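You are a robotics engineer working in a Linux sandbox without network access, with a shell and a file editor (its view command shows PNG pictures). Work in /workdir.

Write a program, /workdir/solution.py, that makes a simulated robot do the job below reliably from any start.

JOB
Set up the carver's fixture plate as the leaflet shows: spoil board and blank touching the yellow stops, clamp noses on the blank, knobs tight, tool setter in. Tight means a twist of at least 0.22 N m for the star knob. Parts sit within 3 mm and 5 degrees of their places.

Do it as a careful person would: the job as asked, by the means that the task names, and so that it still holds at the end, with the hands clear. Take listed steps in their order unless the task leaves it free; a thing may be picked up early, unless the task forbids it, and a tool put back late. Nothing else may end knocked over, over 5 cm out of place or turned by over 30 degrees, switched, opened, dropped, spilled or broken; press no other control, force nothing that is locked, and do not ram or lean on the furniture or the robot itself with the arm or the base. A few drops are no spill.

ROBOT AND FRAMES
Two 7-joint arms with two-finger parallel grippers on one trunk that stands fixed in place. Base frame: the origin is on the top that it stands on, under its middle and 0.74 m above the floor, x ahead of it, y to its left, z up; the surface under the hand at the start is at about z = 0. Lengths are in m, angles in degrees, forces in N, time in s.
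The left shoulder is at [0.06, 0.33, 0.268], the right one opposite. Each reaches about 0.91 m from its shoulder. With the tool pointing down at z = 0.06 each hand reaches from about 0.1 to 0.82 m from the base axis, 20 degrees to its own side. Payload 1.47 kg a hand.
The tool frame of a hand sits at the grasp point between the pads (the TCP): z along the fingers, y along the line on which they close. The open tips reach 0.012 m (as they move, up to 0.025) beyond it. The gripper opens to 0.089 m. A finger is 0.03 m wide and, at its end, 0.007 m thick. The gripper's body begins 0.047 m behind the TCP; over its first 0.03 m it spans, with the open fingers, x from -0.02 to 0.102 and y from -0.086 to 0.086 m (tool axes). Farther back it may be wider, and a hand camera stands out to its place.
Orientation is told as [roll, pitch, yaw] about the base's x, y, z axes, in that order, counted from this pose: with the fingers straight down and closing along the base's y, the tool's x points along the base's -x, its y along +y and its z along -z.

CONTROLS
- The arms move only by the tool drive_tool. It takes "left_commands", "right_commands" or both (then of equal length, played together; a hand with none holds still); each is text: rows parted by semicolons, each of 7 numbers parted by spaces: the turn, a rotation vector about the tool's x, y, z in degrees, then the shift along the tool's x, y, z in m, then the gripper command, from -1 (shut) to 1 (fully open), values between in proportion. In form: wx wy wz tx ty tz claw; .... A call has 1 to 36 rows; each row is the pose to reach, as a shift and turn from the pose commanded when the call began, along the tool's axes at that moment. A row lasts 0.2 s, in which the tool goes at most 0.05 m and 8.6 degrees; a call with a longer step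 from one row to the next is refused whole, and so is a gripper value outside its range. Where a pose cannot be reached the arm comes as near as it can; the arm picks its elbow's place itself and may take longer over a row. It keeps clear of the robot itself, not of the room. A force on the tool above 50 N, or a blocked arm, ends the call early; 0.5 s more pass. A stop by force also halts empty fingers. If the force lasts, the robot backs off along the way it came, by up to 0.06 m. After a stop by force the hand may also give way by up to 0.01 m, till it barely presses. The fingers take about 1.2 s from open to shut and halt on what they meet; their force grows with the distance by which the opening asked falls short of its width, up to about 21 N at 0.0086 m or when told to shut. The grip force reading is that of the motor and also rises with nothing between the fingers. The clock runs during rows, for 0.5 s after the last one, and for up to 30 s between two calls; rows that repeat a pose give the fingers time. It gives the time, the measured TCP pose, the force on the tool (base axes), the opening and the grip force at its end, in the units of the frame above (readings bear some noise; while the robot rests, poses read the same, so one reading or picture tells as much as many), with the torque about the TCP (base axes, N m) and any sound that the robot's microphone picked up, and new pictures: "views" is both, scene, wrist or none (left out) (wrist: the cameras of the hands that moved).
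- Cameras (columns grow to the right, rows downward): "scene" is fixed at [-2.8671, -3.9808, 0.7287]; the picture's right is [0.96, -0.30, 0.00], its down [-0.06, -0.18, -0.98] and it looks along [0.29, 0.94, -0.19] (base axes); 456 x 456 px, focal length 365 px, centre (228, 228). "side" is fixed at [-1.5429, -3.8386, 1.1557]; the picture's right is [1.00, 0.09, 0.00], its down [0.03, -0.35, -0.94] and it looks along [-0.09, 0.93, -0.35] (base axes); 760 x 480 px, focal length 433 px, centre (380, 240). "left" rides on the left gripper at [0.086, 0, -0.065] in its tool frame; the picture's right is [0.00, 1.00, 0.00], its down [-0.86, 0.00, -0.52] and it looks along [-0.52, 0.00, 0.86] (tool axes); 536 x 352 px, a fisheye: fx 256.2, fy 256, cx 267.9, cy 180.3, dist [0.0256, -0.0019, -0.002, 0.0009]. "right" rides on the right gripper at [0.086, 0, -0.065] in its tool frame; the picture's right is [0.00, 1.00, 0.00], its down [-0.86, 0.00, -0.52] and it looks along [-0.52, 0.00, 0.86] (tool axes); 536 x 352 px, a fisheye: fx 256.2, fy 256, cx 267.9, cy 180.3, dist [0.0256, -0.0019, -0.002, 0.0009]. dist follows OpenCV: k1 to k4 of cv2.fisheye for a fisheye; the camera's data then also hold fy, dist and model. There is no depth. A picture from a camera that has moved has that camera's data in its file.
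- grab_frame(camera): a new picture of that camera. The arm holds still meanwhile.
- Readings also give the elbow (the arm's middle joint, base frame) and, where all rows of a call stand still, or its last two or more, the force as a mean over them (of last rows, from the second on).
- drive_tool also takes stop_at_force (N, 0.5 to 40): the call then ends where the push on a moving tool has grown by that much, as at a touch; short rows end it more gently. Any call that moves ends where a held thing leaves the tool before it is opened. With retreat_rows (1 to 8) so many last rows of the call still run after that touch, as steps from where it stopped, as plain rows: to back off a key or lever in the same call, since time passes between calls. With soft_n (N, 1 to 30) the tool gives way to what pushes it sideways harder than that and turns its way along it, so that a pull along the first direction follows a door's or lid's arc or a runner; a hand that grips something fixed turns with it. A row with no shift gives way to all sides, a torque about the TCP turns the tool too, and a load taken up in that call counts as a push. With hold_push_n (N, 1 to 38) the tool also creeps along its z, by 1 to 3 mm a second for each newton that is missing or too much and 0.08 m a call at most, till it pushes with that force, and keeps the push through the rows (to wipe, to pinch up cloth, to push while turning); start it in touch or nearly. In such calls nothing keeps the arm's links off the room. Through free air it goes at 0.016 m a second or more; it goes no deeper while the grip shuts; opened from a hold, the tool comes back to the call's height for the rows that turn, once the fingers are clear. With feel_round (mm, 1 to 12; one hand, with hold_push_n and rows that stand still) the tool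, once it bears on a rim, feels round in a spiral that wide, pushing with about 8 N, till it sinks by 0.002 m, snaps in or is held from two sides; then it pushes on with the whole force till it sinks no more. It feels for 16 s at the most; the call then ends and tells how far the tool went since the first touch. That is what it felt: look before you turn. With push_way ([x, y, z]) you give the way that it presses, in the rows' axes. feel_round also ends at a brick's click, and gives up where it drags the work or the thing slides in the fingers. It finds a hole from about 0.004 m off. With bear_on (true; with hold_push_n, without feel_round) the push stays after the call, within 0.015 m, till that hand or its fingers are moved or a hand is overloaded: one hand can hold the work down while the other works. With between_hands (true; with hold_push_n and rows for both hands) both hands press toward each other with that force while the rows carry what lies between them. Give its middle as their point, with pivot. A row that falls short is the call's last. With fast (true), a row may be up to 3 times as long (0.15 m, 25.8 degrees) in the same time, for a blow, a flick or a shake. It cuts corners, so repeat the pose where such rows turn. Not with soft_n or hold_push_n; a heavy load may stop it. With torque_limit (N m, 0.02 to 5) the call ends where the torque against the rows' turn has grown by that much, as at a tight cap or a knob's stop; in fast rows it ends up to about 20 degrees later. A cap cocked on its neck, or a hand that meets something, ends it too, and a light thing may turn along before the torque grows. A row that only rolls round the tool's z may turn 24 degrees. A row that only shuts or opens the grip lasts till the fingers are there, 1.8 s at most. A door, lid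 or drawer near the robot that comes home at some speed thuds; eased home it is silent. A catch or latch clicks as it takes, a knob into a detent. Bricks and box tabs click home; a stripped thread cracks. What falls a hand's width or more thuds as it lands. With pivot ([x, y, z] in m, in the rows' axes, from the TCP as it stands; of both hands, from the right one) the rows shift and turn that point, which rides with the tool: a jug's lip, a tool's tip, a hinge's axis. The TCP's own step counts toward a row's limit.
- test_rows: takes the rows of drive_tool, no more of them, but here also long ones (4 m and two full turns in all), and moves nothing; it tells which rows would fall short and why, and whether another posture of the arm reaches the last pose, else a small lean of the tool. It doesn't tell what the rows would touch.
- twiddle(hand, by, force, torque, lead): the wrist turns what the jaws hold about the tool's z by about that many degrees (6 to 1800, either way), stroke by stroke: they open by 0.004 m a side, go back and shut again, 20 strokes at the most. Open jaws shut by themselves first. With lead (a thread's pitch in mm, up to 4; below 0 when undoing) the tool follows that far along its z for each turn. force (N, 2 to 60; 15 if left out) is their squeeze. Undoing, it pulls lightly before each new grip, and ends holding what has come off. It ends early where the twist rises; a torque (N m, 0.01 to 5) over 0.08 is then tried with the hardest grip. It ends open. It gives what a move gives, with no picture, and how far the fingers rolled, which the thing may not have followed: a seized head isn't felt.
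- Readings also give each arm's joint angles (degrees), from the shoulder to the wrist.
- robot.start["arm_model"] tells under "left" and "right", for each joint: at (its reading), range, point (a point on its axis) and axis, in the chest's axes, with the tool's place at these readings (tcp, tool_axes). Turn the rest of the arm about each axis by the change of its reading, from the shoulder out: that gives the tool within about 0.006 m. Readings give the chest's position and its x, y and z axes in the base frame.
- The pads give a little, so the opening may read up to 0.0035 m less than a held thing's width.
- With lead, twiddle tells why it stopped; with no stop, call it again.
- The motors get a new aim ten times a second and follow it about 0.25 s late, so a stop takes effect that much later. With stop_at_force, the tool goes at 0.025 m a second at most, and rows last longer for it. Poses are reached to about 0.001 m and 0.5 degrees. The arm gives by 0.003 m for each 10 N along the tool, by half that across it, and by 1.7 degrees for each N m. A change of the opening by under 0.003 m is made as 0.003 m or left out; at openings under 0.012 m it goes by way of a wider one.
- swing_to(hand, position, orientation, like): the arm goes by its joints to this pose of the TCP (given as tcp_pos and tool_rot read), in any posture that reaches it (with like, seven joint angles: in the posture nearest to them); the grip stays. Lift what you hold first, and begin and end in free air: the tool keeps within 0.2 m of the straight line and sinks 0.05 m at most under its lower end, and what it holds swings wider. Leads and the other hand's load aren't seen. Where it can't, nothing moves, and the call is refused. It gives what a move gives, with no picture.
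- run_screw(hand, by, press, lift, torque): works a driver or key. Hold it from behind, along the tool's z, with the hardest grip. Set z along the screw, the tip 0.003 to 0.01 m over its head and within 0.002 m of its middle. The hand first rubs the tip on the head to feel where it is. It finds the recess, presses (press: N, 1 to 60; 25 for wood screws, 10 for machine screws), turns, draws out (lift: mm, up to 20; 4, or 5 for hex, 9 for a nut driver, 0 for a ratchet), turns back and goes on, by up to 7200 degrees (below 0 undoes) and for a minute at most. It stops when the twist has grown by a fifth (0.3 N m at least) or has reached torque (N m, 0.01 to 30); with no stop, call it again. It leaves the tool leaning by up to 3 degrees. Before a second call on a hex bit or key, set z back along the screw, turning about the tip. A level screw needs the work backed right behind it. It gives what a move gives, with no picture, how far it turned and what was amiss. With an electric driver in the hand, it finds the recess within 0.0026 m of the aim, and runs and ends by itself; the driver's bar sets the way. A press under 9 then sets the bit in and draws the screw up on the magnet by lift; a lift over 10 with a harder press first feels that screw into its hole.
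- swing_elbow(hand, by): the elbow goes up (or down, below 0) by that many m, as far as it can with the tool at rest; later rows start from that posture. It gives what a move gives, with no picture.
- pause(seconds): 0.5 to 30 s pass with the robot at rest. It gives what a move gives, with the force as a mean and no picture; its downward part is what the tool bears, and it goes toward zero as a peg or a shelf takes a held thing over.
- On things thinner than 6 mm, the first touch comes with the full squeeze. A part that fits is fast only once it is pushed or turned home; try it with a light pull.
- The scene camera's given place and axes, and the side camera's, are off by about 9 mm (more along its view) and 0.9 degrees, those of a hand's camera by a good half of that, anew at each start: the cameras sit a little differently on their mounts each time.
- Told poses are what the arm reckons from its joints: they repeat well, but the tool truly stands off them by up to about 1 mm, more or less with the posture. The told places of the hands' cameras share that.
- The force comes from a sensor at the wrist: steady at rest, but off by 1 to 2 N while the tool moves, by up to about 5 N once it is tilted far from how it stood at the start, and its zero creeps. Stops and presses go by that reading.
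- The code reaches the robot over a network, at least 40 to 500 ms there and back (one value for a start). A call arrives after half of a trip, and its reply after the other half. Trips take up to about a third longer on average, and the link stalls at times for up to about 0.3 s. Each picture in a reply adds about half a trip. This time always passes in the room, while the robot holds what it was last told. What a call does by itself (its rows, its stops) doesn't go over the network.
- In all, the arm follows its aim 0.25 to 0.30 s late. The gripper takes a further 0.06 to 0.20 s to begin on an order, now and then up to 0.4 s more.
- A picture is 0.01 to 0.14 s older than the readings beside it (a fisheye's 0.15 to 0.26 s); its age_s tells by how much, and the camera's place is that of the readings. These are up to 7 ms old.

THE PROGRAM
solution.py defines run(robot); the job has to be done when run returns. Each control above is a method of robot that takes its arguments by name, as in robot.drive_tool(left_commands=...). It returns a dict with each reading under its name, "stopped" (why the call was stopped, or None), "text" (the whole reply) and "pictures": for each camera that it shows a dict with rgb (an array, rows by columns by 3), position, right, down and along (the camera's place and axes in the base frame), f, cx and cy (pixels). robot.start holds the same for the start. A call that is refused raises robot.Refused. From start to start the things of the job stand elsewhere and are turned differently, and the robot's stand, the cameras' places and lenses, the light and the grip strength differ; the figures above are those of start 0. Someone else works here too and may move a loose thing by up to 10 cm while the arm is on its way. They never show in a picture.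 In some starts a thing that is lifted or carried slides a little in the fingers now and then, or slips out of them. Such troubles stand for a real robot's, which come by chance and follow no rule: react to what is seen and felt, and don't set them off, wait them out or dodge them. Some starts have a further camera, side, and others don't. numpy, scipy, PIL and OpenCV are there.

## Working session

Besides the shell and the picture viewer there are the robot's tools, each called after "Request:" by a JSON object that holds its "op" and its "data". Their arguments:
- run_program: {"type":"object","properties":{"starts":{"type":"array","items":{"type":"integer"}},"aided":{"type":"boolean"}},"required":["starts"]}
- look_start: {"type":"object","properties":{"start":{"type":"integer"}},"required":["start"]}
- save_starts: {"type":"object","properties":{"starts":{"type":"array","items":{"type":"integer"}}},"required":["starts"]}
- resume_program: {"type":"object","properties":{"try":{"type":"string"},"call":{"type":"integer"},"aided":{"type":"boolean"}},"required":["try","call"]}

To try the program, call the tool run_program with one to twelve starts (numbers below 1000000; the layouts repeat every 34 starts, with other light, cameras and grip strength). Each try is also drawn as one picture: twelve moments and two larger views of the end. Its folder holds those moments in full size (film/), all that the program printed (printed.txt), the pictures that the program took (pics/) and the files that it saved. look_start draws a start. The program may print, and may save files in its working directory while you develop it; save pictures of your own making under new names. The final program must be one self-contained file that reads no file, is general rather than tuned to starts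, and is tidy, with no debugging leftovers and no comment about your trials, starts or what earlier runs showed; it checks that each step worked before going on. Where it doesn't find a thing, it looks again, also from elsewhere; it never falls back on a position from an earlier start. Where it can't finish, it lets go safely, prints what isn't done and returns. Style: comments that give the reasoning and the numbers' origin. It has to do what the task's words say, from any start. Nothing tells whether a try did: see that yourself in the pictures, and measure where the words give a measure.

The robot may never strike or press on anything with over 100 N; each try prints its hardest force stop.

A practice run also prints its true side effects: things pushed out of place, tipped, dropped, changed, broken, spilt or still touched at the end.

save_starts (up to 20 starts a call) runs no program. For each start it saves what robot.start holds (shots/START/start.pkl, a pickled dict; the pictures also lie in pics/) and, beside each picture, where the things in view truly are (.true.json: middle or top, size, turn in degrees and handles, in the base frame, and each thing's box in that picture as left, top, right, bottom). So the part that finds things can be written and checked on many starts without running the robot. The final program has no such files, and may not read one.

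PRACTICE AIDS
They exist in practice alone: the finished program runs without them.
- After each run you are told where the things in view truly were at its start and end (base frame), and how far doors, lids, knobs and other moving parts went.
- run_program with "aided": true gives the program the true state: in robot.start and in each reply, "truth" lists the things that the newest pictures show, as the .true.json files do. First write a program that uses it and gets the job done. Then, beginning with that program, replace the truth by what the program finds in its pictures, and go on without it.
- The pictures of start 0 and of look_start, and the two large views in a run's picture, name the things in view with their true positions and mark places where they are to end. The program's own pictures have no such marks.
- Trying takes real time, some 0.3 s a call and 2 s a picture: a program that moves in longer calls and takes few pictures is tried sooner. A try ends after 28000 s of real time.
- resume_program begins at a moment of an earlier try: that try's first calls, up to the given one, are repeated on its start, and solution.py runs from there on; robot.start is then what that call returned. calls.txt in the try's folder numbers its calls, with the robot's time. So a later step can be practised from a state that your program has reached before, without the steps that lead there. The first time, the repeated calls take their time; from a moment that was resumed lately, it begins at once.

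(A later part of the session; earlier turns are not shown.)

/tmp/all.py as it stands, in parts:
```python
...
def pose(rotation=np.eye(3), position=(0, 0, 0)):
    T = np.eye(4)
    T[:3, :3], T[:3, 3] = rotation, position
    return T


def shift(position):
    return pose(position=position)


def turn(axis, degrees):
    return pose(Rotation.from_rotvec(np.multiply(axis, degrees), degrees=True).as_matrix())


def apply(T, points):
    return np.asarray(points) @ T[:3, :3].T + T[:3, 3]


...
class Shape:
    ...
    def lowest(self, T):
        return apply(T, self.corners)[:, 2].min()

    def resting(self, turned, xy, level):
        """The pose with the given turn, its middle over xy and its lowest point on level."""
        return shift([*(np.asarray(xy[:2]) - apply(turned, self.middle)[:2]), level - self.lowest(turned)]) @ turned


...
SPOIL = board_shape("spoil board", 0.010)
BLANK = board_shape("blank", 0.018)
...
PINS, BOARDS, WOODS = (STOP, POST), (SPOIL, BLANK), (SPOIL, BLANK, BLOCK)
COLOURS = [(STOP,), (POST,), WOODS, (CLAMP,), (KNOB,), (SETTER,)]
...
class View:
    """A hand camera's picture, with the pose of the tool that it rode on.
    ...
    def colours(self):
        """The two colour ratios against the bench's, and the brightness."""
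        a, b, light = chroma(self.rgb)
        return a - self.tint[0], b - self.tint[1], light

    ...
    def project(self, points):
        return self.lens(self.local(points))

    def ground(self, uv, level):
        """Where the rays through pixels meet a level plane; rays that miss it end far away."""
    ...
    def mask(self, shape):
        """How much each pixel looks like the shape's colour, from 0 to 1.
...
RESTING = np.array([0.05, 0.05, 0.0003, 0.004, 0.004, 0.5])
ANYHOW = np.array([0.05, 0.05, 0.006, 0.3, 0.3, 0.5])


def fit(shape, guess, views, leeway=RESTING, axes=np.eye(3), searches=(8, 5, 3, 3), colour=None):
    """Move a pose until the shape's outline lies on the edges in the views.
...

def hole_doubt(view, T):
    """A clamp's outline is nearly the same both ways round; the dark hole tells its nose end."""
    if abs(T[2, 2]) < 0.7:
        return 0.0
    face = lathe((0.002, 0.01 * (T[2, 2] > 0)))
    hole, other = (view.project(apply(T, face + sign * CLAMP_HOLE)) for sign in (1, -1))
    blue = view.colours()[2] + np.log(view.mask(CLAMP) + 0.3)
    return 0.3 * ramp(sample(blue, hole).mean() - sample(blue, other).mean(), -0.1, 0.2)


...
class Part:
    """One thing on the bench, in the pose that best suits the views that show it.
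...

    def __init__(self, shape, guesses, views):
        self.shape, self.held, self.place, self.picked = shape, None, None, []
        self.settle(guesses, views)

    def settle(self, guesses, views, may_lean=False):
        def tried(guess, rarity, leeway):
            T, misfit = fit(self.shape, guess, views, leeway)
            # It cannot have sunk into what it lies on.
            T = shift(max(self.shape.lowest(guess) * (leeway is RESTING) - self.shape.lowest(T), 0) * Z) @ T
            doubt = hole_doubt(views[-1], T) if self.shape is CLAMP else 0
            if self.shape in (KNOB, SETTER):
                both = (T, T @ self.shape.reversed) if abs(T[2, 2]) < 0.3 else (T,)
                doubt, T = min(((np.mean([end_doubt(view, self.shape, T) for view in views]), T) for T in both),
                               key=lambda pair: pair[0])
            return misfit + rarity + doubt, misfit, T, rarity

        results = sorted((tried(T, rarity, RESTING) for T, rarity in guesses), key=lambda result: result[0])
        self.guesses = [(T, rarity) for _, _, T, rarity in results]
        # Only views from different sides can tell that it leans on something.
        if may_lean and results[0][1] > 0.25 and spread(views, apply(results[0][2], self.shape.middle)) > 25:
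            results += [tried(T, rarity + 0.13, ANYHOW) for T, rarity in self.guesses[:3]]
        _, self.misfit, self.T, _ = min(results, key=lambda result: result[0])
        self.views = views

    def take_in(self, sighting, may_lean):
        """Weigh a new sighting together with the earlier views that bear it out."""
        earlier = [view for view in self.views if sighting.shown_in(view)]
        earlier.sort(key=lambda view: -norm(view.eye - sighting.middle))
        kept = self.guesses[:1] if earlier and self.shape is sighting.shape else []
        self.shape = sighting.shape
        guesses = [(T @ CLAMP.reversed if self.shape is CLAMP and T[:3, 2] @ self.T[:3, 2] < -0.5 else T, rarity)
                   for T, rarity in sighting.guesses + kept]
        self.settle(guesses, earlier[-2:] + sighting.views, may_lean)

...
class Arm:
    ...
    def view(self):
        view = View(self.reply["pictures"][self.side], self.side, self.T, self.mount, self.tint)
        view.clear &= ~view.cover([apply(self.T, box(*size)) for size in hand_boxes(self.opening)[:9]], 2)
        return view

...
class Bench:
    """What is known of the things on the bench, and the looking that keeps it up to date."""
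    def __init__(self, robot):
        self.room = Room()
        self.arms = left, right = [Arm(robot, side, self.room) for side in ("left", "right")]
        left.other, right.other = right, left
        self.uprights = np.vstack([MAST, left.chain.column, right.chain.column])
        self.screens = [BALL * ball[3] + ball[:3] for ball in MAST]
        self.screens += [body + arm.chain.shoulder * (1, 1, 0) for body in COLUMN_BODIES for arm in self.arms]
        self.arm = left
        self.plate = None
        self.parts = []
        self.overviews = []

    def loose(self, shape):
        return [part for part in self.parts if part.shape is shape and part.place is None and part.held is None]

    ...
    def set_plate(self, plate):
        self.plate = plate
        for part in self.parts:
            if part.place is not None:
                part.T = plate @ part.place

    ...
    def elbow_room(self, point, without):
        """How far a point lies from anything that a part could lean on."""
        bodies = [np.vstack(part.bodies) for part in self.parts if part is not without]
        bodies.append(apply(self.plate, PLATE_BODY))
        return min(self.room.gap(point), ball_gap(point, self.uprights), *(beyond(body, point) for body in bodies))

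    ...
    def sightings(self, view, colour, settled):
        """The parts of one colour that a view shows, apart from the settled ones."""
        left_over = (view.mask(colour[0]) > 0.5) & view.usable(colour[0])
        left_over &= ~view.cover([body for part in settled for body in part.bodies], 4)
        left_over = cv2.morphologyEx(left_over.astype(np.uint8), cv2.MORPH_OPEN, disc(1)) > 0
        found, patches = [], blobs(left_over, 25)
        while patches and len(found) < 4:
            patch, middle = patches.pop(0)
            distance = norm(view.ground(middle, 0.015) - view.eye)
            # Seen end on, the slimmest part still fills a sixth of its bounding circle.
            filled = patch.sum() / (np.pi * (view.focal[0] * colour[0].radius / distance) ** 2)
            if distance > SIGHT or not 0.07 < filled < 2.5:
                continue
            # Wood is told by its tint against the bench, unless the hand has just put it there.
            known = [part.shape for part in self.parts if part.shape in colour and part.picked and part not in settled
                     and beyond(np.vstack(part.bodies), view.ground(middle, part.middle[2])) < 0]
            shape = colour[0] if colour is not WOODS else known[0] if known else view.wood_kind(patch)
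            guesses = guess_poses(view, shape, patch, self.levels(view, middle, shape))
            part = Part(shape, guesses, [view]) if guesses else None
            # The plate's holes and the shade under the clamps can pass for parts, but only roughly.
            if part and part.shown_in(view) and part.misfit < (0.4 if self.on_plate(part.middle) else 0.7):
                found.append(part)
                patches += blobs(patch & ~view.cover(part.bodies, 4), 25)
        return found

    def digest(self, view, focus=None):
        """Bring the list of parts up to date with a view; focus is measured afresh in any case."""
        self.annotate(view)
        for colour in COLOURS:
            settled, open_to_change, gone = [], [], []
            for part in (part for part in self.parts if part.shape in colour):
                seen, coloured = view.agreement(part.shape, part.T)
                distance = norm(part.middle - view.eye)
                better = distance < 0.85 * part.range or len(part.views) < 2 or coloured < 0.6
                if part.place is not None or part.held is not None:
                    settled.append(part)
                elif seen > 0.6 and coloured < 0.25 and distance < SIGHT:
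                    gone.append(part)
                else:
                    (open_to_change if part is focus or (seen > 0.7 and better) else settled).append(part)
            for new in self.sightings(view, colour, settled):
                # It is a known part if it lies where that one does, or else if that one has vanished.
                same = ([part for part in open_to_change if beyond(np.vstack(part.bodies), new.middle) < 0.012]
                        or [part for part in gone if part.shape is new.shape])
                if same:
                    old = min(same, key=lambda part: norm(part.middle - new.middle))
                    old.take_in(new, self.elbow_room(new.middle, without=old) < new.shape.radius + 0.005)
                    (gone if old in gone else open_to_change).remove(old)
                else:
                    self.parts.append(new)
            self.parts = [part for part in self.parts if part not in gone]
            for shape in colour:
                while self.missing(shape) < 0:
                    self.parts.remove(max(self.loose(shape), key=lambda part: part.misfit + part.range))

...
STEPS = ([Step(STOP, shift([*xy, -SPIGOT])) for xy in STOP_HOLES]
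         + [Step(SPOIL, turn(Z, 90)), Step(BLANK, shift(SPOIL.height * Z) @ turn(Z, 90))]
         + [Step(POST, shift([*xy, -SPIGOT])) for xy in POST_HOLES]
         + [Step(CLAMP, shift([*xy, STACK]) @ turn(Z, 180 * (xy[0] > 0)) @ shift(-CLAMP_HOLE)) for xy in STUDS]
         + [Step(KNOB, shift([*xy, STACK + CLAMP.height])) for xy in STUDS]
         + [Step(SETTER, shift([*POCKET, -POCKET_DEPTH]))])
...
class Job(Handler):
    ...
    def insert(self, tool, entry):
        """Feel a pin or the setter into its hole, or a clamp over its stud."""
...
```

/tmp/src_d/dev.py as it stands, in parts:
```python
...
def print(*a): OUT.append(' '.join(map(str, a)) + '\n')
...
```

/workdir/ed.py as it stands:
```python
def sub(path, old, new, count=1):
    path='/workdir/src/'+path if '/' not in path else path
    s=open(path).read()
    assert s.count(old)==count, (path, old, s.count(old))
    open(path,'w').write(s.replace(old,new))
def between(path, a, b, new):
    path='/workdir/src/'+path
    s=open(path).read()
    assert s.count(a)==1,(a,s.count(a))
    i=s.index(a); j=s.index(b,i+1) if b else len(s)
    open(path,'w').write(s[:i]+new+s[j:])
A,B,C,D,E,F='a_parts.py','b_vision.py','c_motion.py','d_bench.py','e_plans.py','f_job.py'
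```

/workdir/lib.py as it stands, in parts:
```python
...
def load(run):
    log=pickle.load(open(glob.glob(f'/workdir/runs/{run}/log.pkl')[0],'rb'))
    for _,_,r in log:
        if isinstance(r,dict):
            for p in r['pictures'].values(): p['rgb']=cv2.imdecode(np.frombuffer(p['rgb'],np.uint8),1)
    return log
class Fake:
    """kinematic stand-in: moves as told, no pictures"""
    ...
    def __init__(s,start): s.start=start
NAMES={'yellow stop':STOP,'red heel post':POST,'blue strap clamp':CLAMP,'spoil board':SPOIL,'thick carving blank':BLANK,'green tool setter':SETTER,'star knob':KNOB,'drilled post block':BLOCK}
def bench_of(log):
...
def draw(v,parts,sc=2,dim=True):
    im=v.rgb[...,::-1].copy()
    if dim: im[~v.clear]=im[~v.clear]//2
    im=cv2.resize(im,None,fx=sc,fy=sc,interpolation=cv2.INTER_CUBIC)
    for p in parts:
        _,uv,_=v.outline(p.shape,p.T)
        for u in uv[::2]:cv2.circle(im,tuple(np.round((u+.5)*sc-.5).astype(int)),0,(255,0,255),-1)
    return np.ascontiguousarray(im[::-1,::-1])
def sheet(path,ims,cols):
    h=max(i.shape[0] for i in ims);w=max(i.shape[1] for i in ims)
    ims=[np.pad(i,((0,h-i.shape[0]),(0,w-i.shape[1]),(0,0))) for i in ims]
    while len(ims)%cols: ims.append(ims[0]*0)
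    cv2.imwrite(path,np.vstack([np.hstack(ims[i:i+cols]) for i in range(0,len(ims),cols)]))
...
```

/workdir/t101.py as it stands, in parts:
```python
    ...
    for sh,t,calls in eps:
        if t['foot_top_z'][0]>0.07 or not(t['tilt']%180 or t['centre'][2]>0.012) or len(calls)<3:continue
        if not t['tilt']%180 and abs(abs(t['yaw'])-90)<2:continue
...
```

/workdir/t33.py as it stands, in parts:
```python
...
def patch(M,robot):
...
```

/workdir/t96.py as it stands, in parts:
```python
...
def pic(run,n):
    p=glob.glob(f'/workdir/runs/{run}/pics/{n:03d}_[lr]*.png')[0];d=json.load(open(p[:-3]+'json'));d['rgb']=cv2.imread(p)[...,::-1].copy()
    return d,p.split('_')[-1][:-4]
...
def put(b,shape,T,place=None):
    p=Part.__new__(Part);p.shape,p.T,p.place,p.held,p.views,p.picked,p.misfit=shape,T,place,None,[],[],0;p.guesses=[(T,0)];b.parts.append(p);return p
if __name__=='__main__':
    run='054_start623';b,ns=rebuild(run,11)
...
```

```bash
cd /workdir && cp -r src /tmp/src_e0 && cat > /tmp/e.py <<'E'
import sys; sys.path.insert(0,'/workdir')
from ed import *
sub(B,'''ANYHOW = np.array([0.05, 0.05, 0.006, 0.3, 0.3, 0.5])
''','''ANYHOW = np.array([0.05, 0.05, 0.006, 0.3, 0.3, 0.5])
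ANYWHERE = np.array([0.05, 0.05, 0.02, 0.5, 0.5, 0.5])
''')
sub(B,'''def hole_doubt(view, T):''','''def tumbles(view, shape, T):
    """Where a dropped board that seems to lie flat in a pose may really be: leaning on something, or on its edge."""
    seen = view.project(apply(T, shape.middle))
    for roll, pitch in [*itertools.product((0, -30, 30), (0, -12, 12)), (90, 0)]:
        rest = shape.resting(pose(T[:3, :3]) @ turn(Y, pitch) @ turn(X, roll), (0, 0), shape.lowest(T))
        yield shift(view.ground(seen, apply(rest, shape.middle)[2]) * (1, 1, 0)) @ rest


def hole_doubt(view, T):''')
sub(B,'''    def __init__(self, shape, guesses, views):
        self.shape, self.held, self.place, self.picked = shape, None, None, []
        self.settle(guesses, views)

    def settle(self, guesses, views, may_lean=False):
        def tried(guess, rarity, leeway):
            T, misfit = fit(self.shape, guess, views, leeway)
''','''    def __init__(self, shape, guesses, views, askew=()):
        self.shape, self.held, self.place, self.picked = shape, None, None, []
        self.settle(guesses, views, askew)

    def settle(self, guesses, views, askew=(), may_lean=False):
        """Take the best of the resting guesses; where none suits well, also of the rough ones in askew."""
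        def tried(guess, rarity, leeway):
            T, misfit = fit(self.shape, guess, views, leeway, searches=(24, 14) * (leeway is ANYWHERE) + (8, 5, 3, 3))
''')
sub(B,'''        # Only views from different sides can tell that it leans on something.
        if may_lean''','''        if results[0][1] > 0.25:
            results += [tried(T, 0.13, ANYWHERE) for T in askew]
        # Of a small part, only views from different sides can tell that it leans on something.
        if may_lean''')
sub(B,'''    def take_in(self, sighting, may_lean):''','''    def take_in(self, sighting, may_lean, dropped):''')
sub(B,'''earlier[-2:] + sighting.views, may_lean)''','''earlier[-2:] + sighting.views, [self.T, sighting.T] * dropped, may_lean)''')
sub(D,'''        self.parts = []
''','''        self.parts, self.dropped = [], set()
''')
sub(D,'''            part = Part(shape, guesses, [view]) if guesses else None
''','''            askew = [T for flat, _ in guesses[:2] if shape in self.dropped for T in tumbles(view, shape, flat)]
            part = Part(shape, guesses, [view], askew) if guesses else None
''')
sub(D,'''                    old.take_in(new, self.elbow_room(new.middle, without=old) < new.shape.radius + 0.005)
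''','''                    crowded = self.elbow_room(new.middle, without=old) < new.shape.radius + 0.005
                    old.take_in(new, crowded, new.shape in self.dropped)
''')
E
python3 /tmp/e.py && cat > t102.py <<'E'
# dropped boards: each view alone and all in turn. python3 t102.py [substring]
from lib import *
from t96 import put
import lib
BN={'spoil board':SPOIL,'thick carving blank':BLANK}
def cases():
    for f in sorted(glob.glob('cases/drops_*.pkl')):
        st,out=pickle.load(open(f,'rb'))
        for k,o in enumerate(out):
            vs=[]
            for i,d,p,tr in o['views']:
                v=View.__new__(View);vars(v).update(d);vs.append((i,v,p))
            o['views']=vs;o['st']=st;o['id']=f"{o['run']}/{k}";yield o
def fresh(o):
    b=Bench(Fake(o['st']));b.plate=o['views'][0][2];vars(b.room).update(o['room']);sh=BN.get(o['name'],BLANK)
    for s in STEPS[:3+(sh is BLANK)]:put(b,s.shape,b.plate@s.place,s.place)
    for n,t in o['known'].items():
        w=NAMES[n]
        if w is not sh and not(w is SPOIL and sh is BLANK):put(b,w,w.resting(turn(Z,t['yaw']),t['centre'],t['foot_top_z'][0]))
    b.dropped={sh};return b,sh
def tell(b,sh,t):
    ps=b.loose(sh)
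    if not ps:return False,'NONE'
    p=ps[0];e=(p.middle-t['centre'])*1000;tl=min(t['tilt'],180-t['tilt']);ln=min(p.lean,180-p.lean)
    ok=norm(e)<4 and abs(ln-tl)<4
    return ok,f"{'ok ' if ok else 'BAD'} err {np.round(e,1)} lean {ln:.0f}/{tl} misfit {p.misfit:.2f} range {p.range:.2f} n{len(p.views)}"
def cp(v):
    v=copy.copy(v);v.clear=v.clear.copy();v.on_bench=v.on_bench.copy();v.painted={};return v
if __name__=='__main__':
    lib.COLOURS[:]=[WOODS];tally=collections.Counter()
    for o in cases():
        if sys.argv[1:] and not any(a in o['id'] for a in sys.argv[1:]):continue
        print('==',o['id'],o['name'],o['t']['centre'],o['t']['tilt']);ims=[]
        B,sh=fresh(o)
        for i,v,p in o['views']:
            b,sh=fresh(o);b.set_plate(p);t0=time.time();v1=cp(v);b.digest(v1);ok,s=tell(b,sh,o['t']);t1=time.time()
            B.set_plate(p);B.digest(cp(v),(B.loose(sh)+[None])[0]);OK,S=tell(B,sh,o['t']);tally['one',ok]+=1;tally['seq',OK]+=1
            print(f'  {i:4d} {t1-t0:.1f}s {s:72s} | {S}',[q.shape.name[:5] for q in B.parts if q.shape in WOODS] if len([q for q in B.parts if q.shape in WOODS])!=3 else '',flush=True)
            ims.append(draw(v1,[q for q in b.parts if q.shape in WOODS],1))
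        if sys.argv[1:]:sheet('v/p.png',ims,3)
    print(sorted(tally.items()))
E
export OMP_NUM_THREADS=1; time python3 t102.py
```

```text
== 055_start11/0 spoil board [0.263, 0.261, 0.037] 34
   114 1.0s NONE                                                                     | NONE ['blank', 'post ']
   119 0.3s ok  err [-0.5 -0.5 -0.4] lean 35/34 misfit 0.12 range 0.20 n1            | ok  err [-0.5 -0.5 -0.4] lean 35/34 misfit 0.12 range 0.20 n1 
   121 0.4s NONE                                                                     | ok  err [-0.5 -0.5 -0.4] lean 35/34 misfit 0.12 range 0.20 n1 
   124 0.4s ok  err [ 1.1 -0.6 -2.2] lean 33/34 misfit 0.12 range 0.20 n1            | ok  err [-0.1 -0.3 -0. ] lean 36/34 misfit 0.13 range 0.20 n2 
   127 0.7s BAD err [-0.8 -1.4 -1.9] lean 44/34 misfit 0.26 range 0.20 n1            | ok  err [-0.5 -0.5 -0.6] lean 36/34 misfit 0.17 range 0.20 n3 
== 055_start11/1 spoil board [0.265, 0.26, 0.046] 90
   136 0.2s NONE                                                                     | NONE ['blank', 'post ']
   142 0.3s ok  err [-0.4  0.1 -0.7] lean 90/90 misfit 0.11 range 0.19 n1            | ok  err [-0.4  0.1 -0.7] lean 90/90 misfit 0.11 range 0.19 n1 
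   144 0.7s ok  err [-0.2 -0.8 -2.6] lean 90/90 misfit 0.16 range 0.19 n1            | ok  err [-0.5  0.  -1.2] lean 90/90 misfit 0.14 range 0.19 n2 ['post ', 'spoil']
   146 0.5s ok  err [-0.7  0.5 -1.5] lean 90/90 misfit 0.15 range 0.19 n1            | ok  err [-0.5  0.4 -0.9] lean 90/90 misfit 0.15 range 0.19 n3 ['post ', 'spoil']
== 055_start15/0 spoil board [0.323, 0.217, 0.036] 8
   119 0.3s ok  err [-0.2 -0.2 -0.9] lean 9/8 misfit 0.09 range 0.19 n1              | ok  err [-0.2 -0.2 -0.9] lean 9/8 misfit 0.09 range 0.19 n1 
   121 0.2s NONE                                                                     | ok  err [-0.2 -0.2 -0.9] lean 9/8 misfit 0.09 range 0.19 n1 
   127 0.1s NONE                                                                     | ok  err [-0.2 -0.2 -0.9] lean 9/8 misfit 0.09 range 0.19 n1 
   142 0.2s BAD err [ 4.9  2.  -5.2] lean 8/8 misfit 0.18 range 0.33 n1              | ok  err [ 0.2 -0.5 -0.5] lean 8/8 misfit 0.17 range 0.19 n2 
   144 0.2s NONE                                                                     | ok  err [ 0.2 -0.5 -0.5] lean 8/8 misfit 0.17 range 0.19 n2 
   182 0.2s BAD err [ -2.6  19.1 -12.9] lean 0/8 misfit 0.23 range 0.28 n1           | ok  err [-0.   0.1 -0.5] lean 8/8 misfit 0.14 range 0.19 n3 
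   185 0.2s NONE                                                                     | ok  err [-0.   0.1 -0.5] lean 8/8 misfit 0.14 range 0.19 n3 
== 055_start15/1 spoil board [0.318, 0.216, 0.035] 8
   405 0.4s ok  err [ 0.5 -0.2 -1.5] lean 8/8 misfit 0.04 range 0.19 n1              | ok  err [ 0.5 -0.2 -1.5] lean 8/8 misfit 0.04 range 0.19 n1 
   410 0.4s NONE                                                                     | ok  err [ 0.5 -0.2 -1.5] lean 8/8 misfit 0.04 range 0.19 n1 
   412 0.2s NONE                                                                     | ok  err [ 0.5 -0.2 -1.5] lean 8/8 misfit 0.04 range 0.19 n1 
   414 0.3s NONE                                                                     | ok  err [ 0.5 -0.2 -1.5] lean 8/8 misfit 0.04 range 0.19 n1 
== 055_start17/0 spoil board [0.321, -0.057, 0.023] 0
   135 0.2s NONE                                                                     | NONE ['blank', 'post ']
   137 0.4s NONE                                                                     | NONE ['blank', 'post ']
   144 0.1s ok  err [-0.2  1.   0. ] lean 0/0 misfit 0.21 range 0.35 n1              | ok  err [-0.2  1.   0. ] lean 0/0 misfit 0.21 range 0.35 n1 
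   147 0.3s ok  err [-0.6 -0.2  0.1] lean 0/0 misfit 0.07 range 0.17 n1              | ok  err [-0.7  0.1  0.3] lean 0/0 misfit 0.15 range 0.17 n2 
== 055_start17/1 spoil board [0.31, -0.021, 0.035] 153
   166 0.2s NONE                                                                     | NONE ['blank', 'post ']
   168 0.2s BAD err [  0.5  -1.5 -12. ] lean 0/27 misfit 0.24 range 0.31 n1          | BAD err [  0.5  -1.5 -12. ] lean 0/27 misfit 0.24 range 0.31 n1 
   171 0.4s ok  err [ 0.9 -1.5 -2.1] lean 28/27 misfit 0.12 range 0.22 n1            | ok  err [ 0.3 -0.6 -0.6] lean 28/27 misfit 0.11 range 0.22 n2 
== 055_start17/2 spoil board [0.334, -0.127, 0.035] 153
   207 0.3s ok  err [ 0.2  0.2 -1.6] lean 29/27 misfit 0.16 range 0.21 n1            | ok  err [ 0.2  0.2 -1.6] lean 29/27 misfit 0.16 range 0.21 n1 
   212 0.2s NONE                                                                     | ok  err [ 0.2  0.2 -1.6] lean 29/27 misfit 0.16 range 0.21 n1 
   216 0.3s NONE                                                                     | ok  err [ 0.2  0.2 -1.6] lean 29/27 misfit 0.16 range 0.21 n1 
   218 0.3s ok  err [-1.   0.5 -1.3] lean 28/27 misfit 0.06 range 0.18 n1            | ok  err [-0.4  0.3 -0.4] lean 28/27 misfit 0.13 range 0.18 n2 
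== 055_start17/3 spoil board [0.336, -0.128, 0.046] 90
   227 0.2s NONE                                                                     | NONE ['blank', 'post ']
   232 0.4s ok  err [-1.8 -0.5 -1.6] lean 90/90 misfit 0.20 range 0.17 n1            | ok  err [-1.8 -0.5 -1.6] lean 90/90 misfit 0.20 range 0.17 n1 
   234 0.7s NONE                                                                     | ok  err [-1.8 -0.5 -1.6] lean 90/90 misfit 0.20 range 0.17 n1 
   236 0.3s NONE                                                                     | ok  err [-1.8 -0.5 -1.6] lean 90/90 misfit 0.20 range 0.17 n1 
== 055_start2/0 spoil board [0.356, 0.364, 0.023] 0
   150 0.8s BAD err [ -1.3  -4.1 -18. ] lean 0/0 misfit 0.44 range 0.21 n1           | BAD err [ -1.3  -4.1 -18. ] lean 0/0 misfit 0.44 range 0.21 n1 
   152 0.8s ok  err [-0.3 -0.9 -1.7] lean 1/0 misfit 0.28 range 0.20 n1              | ok  err [-0.1 -1.  -1.1] lean 1/0 misfit 0.29 range 0.20 n2 
   157 0.6s ok  err [-0.7 -0.1 -1.7] lean 0/0 misfit 0.32 range 0.17 n1              | ok  err [ 0. -1. -1.] lean 1/0 misfit 0.30 range 0.17 n3 
   159 0.6s BAD err [-11.   -3.8 -17.8] lean 0/0 misfit 0.54 range 0.21 n1           | ok  err [ 0.1 -1.1 -1. ] lean 1/0 misfit 0.30 range 0.17 n3 
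== 055_start2/1 spoil board [0.3, 0.346, 0.031] 17
   175 0.7s ok  err [ 0.2 -1.3 -0.7] lean 16/17 misfit 0.10 range 0.18 n1            | ok  err [ 0.2 -1.3 -0.7] lean 16/17 misfit 0.10 range 0.18 n1 
   177 0.6s ok  err [ 0.1 -2.1  0.3] lean 17/17 misfit 0.21 range 0.30 n1            | ok  err [ 0.2 -1.5 -0.8] lean 16/17 misfit 0.16 range 0.18 n2 
   181 0.5s ok  err [ 1.1 -2.4  0.9] lean 17/17 misfit 0.11 range 0.36 n1            | ok  err [ 0.7 -1.5 -0.1] lean 16/17 misfit 0.15 range 0.18 n3 
   191 0.7s ok  err [-2.6 -1.7 -0.7] lean 16/17 misfit 0.08 range 0.27 n1            | ok  err [-0.4 -1.  -0.5] lean 16/17 misfit 0.14 range 0.18 n3 
   193 0.6s BAD err [-7.4 -2.8 -0.8] lean 16/17 misfit 0.15 range 0.34 n1            | ok  err [-0.3 -1.1 -0.4] lean 16/17 misfit 0.13 range 0.18 n3 
   206 0.6s ok  err [-0.4  1.5 -0.1] lean 17/17 misfit 0.20 range 0.23 n1            | ok  err [-0.5 -0.2 -0.1] lean 17/17 misfit 0.17 range 0.18 n3 
   209 0.4s NONE                                                                     | ok  err [-0.5 -0.2 -0.1] lean 17/17 misfit 0.17 range 0.18 n3 
== 055_start2/2 spoil board [0.338, 0.252, 0.036] 150
   227 0.3s NONE                                                                     | NONE ['blank', 'post ']
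   229 0.3s BAD err [ -5.8 -11.4 -12.9] lean 0/30 misfit 0.32 range 0.33 n1          | BAD err [ -5.8 -11.4 -12.9] lean 0/30 misfit 0.32 range 0.33 n1 
   232 0.9s BAD err [ -7.2  -9.  -12.8] lean 0/30 misfit 0.18 range 0.15 n1          | BAD err [ -7.2  -9.2 -12.9] lean 0/30 misfit 0.27 range 0.15 n2 
== 055_start2/3 spoil board [0.338, 0.251, 0.046] 90
   241 0.8s NONE                                                                     | NONE ['blank', 'post ']
   244 0.4s NONE                                                                     | NONE ['blank', 'post ']
   248 0.4s ok  err [-0.1 -1.8 -1.4] lean 90/90 misfit 0.11 range 0.28 n1            | ok  err [-0.1 -1.8 -1.4] lean 90/90 misfit 0.11 range 0.28 n1 
   256 0.2s BAD err [-15.9  12.8 -22.9] lean 0/90 misfit 0.20 range 0.40 n1          | ok  err [-0.1 -1.8 -1.4] lean 90/90 misfit 0.11 range 0.28 n1 
   258 0.4s BAD err [5.  5.6 4.4] lean 90/90 misfit 0.07 range 0.14 n1               | ok  err [-0.5 -0.8 -0.9] lean 90/90 misfit 0.07 range 0.15 n2 
   262 0.2s NONE                                                                     | ok  err [-0.5 -0.8 -0.9] lean 90/90 misfit 0.07 range 0.15 n2 
   290 0.6s ok  err [ 0.  -1.1 -0.6] lean 90/90 misfit 0.04 range 0.28 n1            | ok  err [-0.4 -1.  -1.5] lean 90/90 misfit 0.06 range 0.15 n3 
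== 055_start3/0 spoil board [0.357, 0.166, 0.016] 18
   135 0.4s BAD err [  2.3  -1.3 -10.8] lean 0/18 misfit 0.20 range 0.22 n1          | BAD err [  2.3  -1.3 -10.8] lean 0/18 misfit 0.20 range 0.22 n1 
   138 0.6s BAD err [-6.3 -6.4 16.8] lean 38/18 misfit 0.27 range 0.29 n1            | ok  err [ 0.7 -0.   0.5] lean 18/18 misfit 0.21 range 0.21 n2 
   160 0.5s BAD err [ 5.4 -1.   3.8] lean 17/18 misfit 0.22 range 0.30 n1            | ok  err [ 0.5 -0.3  0.5] lean 17/18 misfit 0.23 range 0.21 n3 
== 055_start3/1 spoil board [0.329, 0.018, 0.036] 8
   179 0.2s NONE                                                                     | NONE ['blank', 'post ']
   181 0.3s NONE                                                                     | NONE ['blank', 'post ']
   187 0.3s NONE                                                                     | NONE ['blank', 'post ']
   189 0.2s NONE                                                                     | NONE ['blank', 'post ']
   195 0.2s NONE                                                                     | NONE ['blank', 'post ']
   205 0.2s ok  err [ 0.4 -1.6 -0.1] lean 8/8 misfit 0.21 range 0.30 n1              | ok  err [ 0.4 -1.6 -0.1] lean 8/8 misfit 0.21 range 0.30 n1 
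   217 0.2s NONE                                                                     | ok  err [ 0.4 -1.6 -0.1] lean 8/8 misfit 0.21 range 0.30 n1 
== 055_start3/2 blank [0.323, 0.016, 0.044] 16
   373 0.6s ok  err [ 0.5  1.  -1.1] lean 17/16 misfit 0.34 range 0.18 n1            | ok  err [ 0.5  1.  -1.1] lean 17/16 misfit 0.34 range 0.18 n1 
   382 0.2s NONE                                                                     | ok  err [ 0.5  1.  -1.1] lean 17/16 misfit 0.34 range 0.18 n1 
   384 0.0s NONE                                                                     | ok  err [ 0.5  1.  -1.1] lean 17/16 misfit 0.34 range 0.18 n1 
   397 0.3s NONE                                                                     | ok  err [ 0.5  1.  -1.1] lean 17/16 misfit 0.34 range 0.18 n1 
   445 0.4s NONE                                                                     | ok  err [ 0.5  1.  -1.1] lean 17/16 misfit 0.34 range 0.18 n1 
   447 0.2s NONE                                                                     | ok  err [ 0.5  1.  -1.1] lean 17/16 misfit 0.34 range 0.18 n1 
   468 0.4s NONE                                                                     | ok  err [ 0.5  1.  -1.1] lean 17/16 misfit 0.34 range 0.18 n1 
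== 055_start5/0 spoil board [0.38, 0.296, 0.035] 15
   113 0.4s ok  err [ 0.6  1.3 -1.4] lean 16/15 misfit 0.21 range 0.17 n1            | ok  err [ 0.6  1.3 -1.4] lean 16/15 misfit 0.21 range 0.17 n1 
   123 0.1s NONE                                                                     | ok  err [ 0.6  1.3 -1.4] lean 16/15 misfit 0.21 range 0.17 n1 
   130 0.3s BAD err [-25.5   3.3  12. ] lean 11/15 misfit 0.29 range 0.37 n1         | ok  err [ 0.3  1.  -1.4] lean 16/15 misfit 0.26 range 0.17 n2 
   136 0.2s NONE                                                                     | ok  err [ 0.3  1.  -1.4] lean 16/15 misfit 0.26 range 0.17 n2 
   138 0.1s NONE                                                                     | ok  err [ 0.3  1.  -1.4] lean 16/15 misfit 0.26 range 0.17 n2 
   177 0.6s BAD err [-0.4  3.  -3.2] lean 15/15 misfit 0.27 range 0.28 n1            | ok  err [-0.   1.1 -0.8] lean 15/15 misfit 0.29 range 0.17 n3 
   757 0.2s NONE                                                                     | ok  err [-0.   1.1 -0.8] lean 15/15 misfit 0.29 range 0.17 n3 
[(('one', False), 55), (('one', np.True_), 25), (('seq', False), 19), (('seq', np.True_), 61)]
real	1m5.377s
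user	1m4.622s
sys	0m0.732s
```

```bash
cd /workdir && cat > t103.py <<'E'
from t102 import *
lib.COLOURS[:]=[WOODS]
wk=View.wood_kind
ims=[]
for o in cases():
    for i,v,p in o['views']:
        b,sh=fresh(o);b.set_plate(p);v=cp(v);calls=[]
        def spy(s,patch):
            k=wk(s,patch);uv=np.argwhere(patch)[:,::-1].mean(0)
            if norm(s.ground(uv,.035)[:2]-o['t']['centre'][:2])<.06:calls.append((k.name,int(patch.sum()),round(float(np.median(s.colours()[1][patch])),3)))
            return k
        View.wood_kind=spy
        b.digest(v);ok,s=tell(b,sh,o['t'])
        if s=='NONE':
            print(o['id'],i,calls,'range %.2f'%norm(v.eye-o['t']['centre']))
            im=draw(v,[q for q in b.parts if q.shape in WOODS],1);m=((v.mask(SPOIL)>.5)[::-1,::-1]).astype(np.uint8)
            cv2.drawContours(im,cv2.findContours(m,cv2.RETR_LIST,cv2.CHAIN_APPROX_NONE)[0],-1,(0,255,0),1)
            cv2.putText(im,f"{o['id']} {i}",(4,16),0,.6,(0,255,255),2);ims.append(cv2.resize(im,None,fx=.6,fy=.6,interpolation=cv2.INTER_AREA))
sheet('v/p.png',ims,6)
E
export OMP_NUM_THREADS=1; time python3 t103.py
```

```text
055_start11/0 114 [('spoil board', 21240, 0.058)] range 0.14
055_start11/0 121 [('blank', 15500, 0.051)] range 0.20
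055_start11/1 136 [('spoil board', 3823, 0.07)] range 0.19
055_start15/0 121 [('post block', 2324, 0.05)] range 0.41
055_start15/0 127 [('post block', 7046, 0.056)] range 0.27
055_start15/0 144 [('post block', 5836, 0.0)] range 0.30
055_start15/0 185 [('post block', 17742, 0.047)] range 0.18
055_start15/1 410 [('post block', 15893, 0.023)] range 0.19
055_start15/1 412 [('post block', 13021, 0.068)] range 0.21
055_start15/1 414 [('post block', 15986, 0.075)] range 0.19
055_start17/0 135 [('post block', 15556, 0.063)] range 0.20
055_start17/0 137 [('post block', 2835, 0.056)] range 0.41
055_start17/1 166 [('post block', 13815, 0.034)] range 0.17
055_start17/2 212 [('post block', 18816, 0.035)] range 0.17
055_start17/2 216 [('post block', 18660, 0.046)] range 0.18
055_start17/3 227 [('post block', 5416, 0.069)] range 0.17
055_start17/3 234 [('post block', 11704, 0.081)] range 0.17
055_start17/3 236 [('spoil board', 6486, 0.059)] range 0.17
055_start2/1 209 [('spoil board', 13129, 0.081)] range 0.13
055_start2/2 227 [('post block', 19544, 0.054)] range 0.18
055_start2/3 241 [('spoil board', 5245, 0.003)] range 0.13
055_start2/3 244 [('spoil board', 3245, -0.004)] range 0.20
055_start2/3 262 [('post block', 4614, 0.084)] range 0.29
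055_start3/1 179 [('post block', 15101, 0.039)] range 0.19
055_start3/1 181 [('post block', 2259, 0.038)] range 0.35
055_start3/1 187 [('post block', 8365, 0.034)] range 0.26
055_start3/1 189 [('post block', 6186, 0.052)] range 0.26
055_start3/1 195 [('post block', 4315, 0.059)] range 0.30
055_start3/1 217 [('post block', 11000, 0.04)] range 0.20
055_start3/2 382 [] range 0.26
055_start3/2 384 [] range 0.25
055_start3/2 397 [('blank', 1833, -0.04)] range 0.30
055_start3/2 445 [('blank', 1544, -0.066)] range 0.33
055_start3/2 447 [] range 0.30
055_start3/2 468 [('blank', 1105, -0.041)] range 0.36
055_start5/0 123 [('post block', 3069, 0.092)] range 0.36
055_start5/0 136 [('spoil board', 3875, 0.091)] range 0.38
055_start5/0 138 [('post block', 11806, 0.083)] range 0.23
055_start5/0 757 [('post block', 4317, 0.085)] range 0.38
real	0m34.811s
user	0m34.265s
sys	0m0.435s
```

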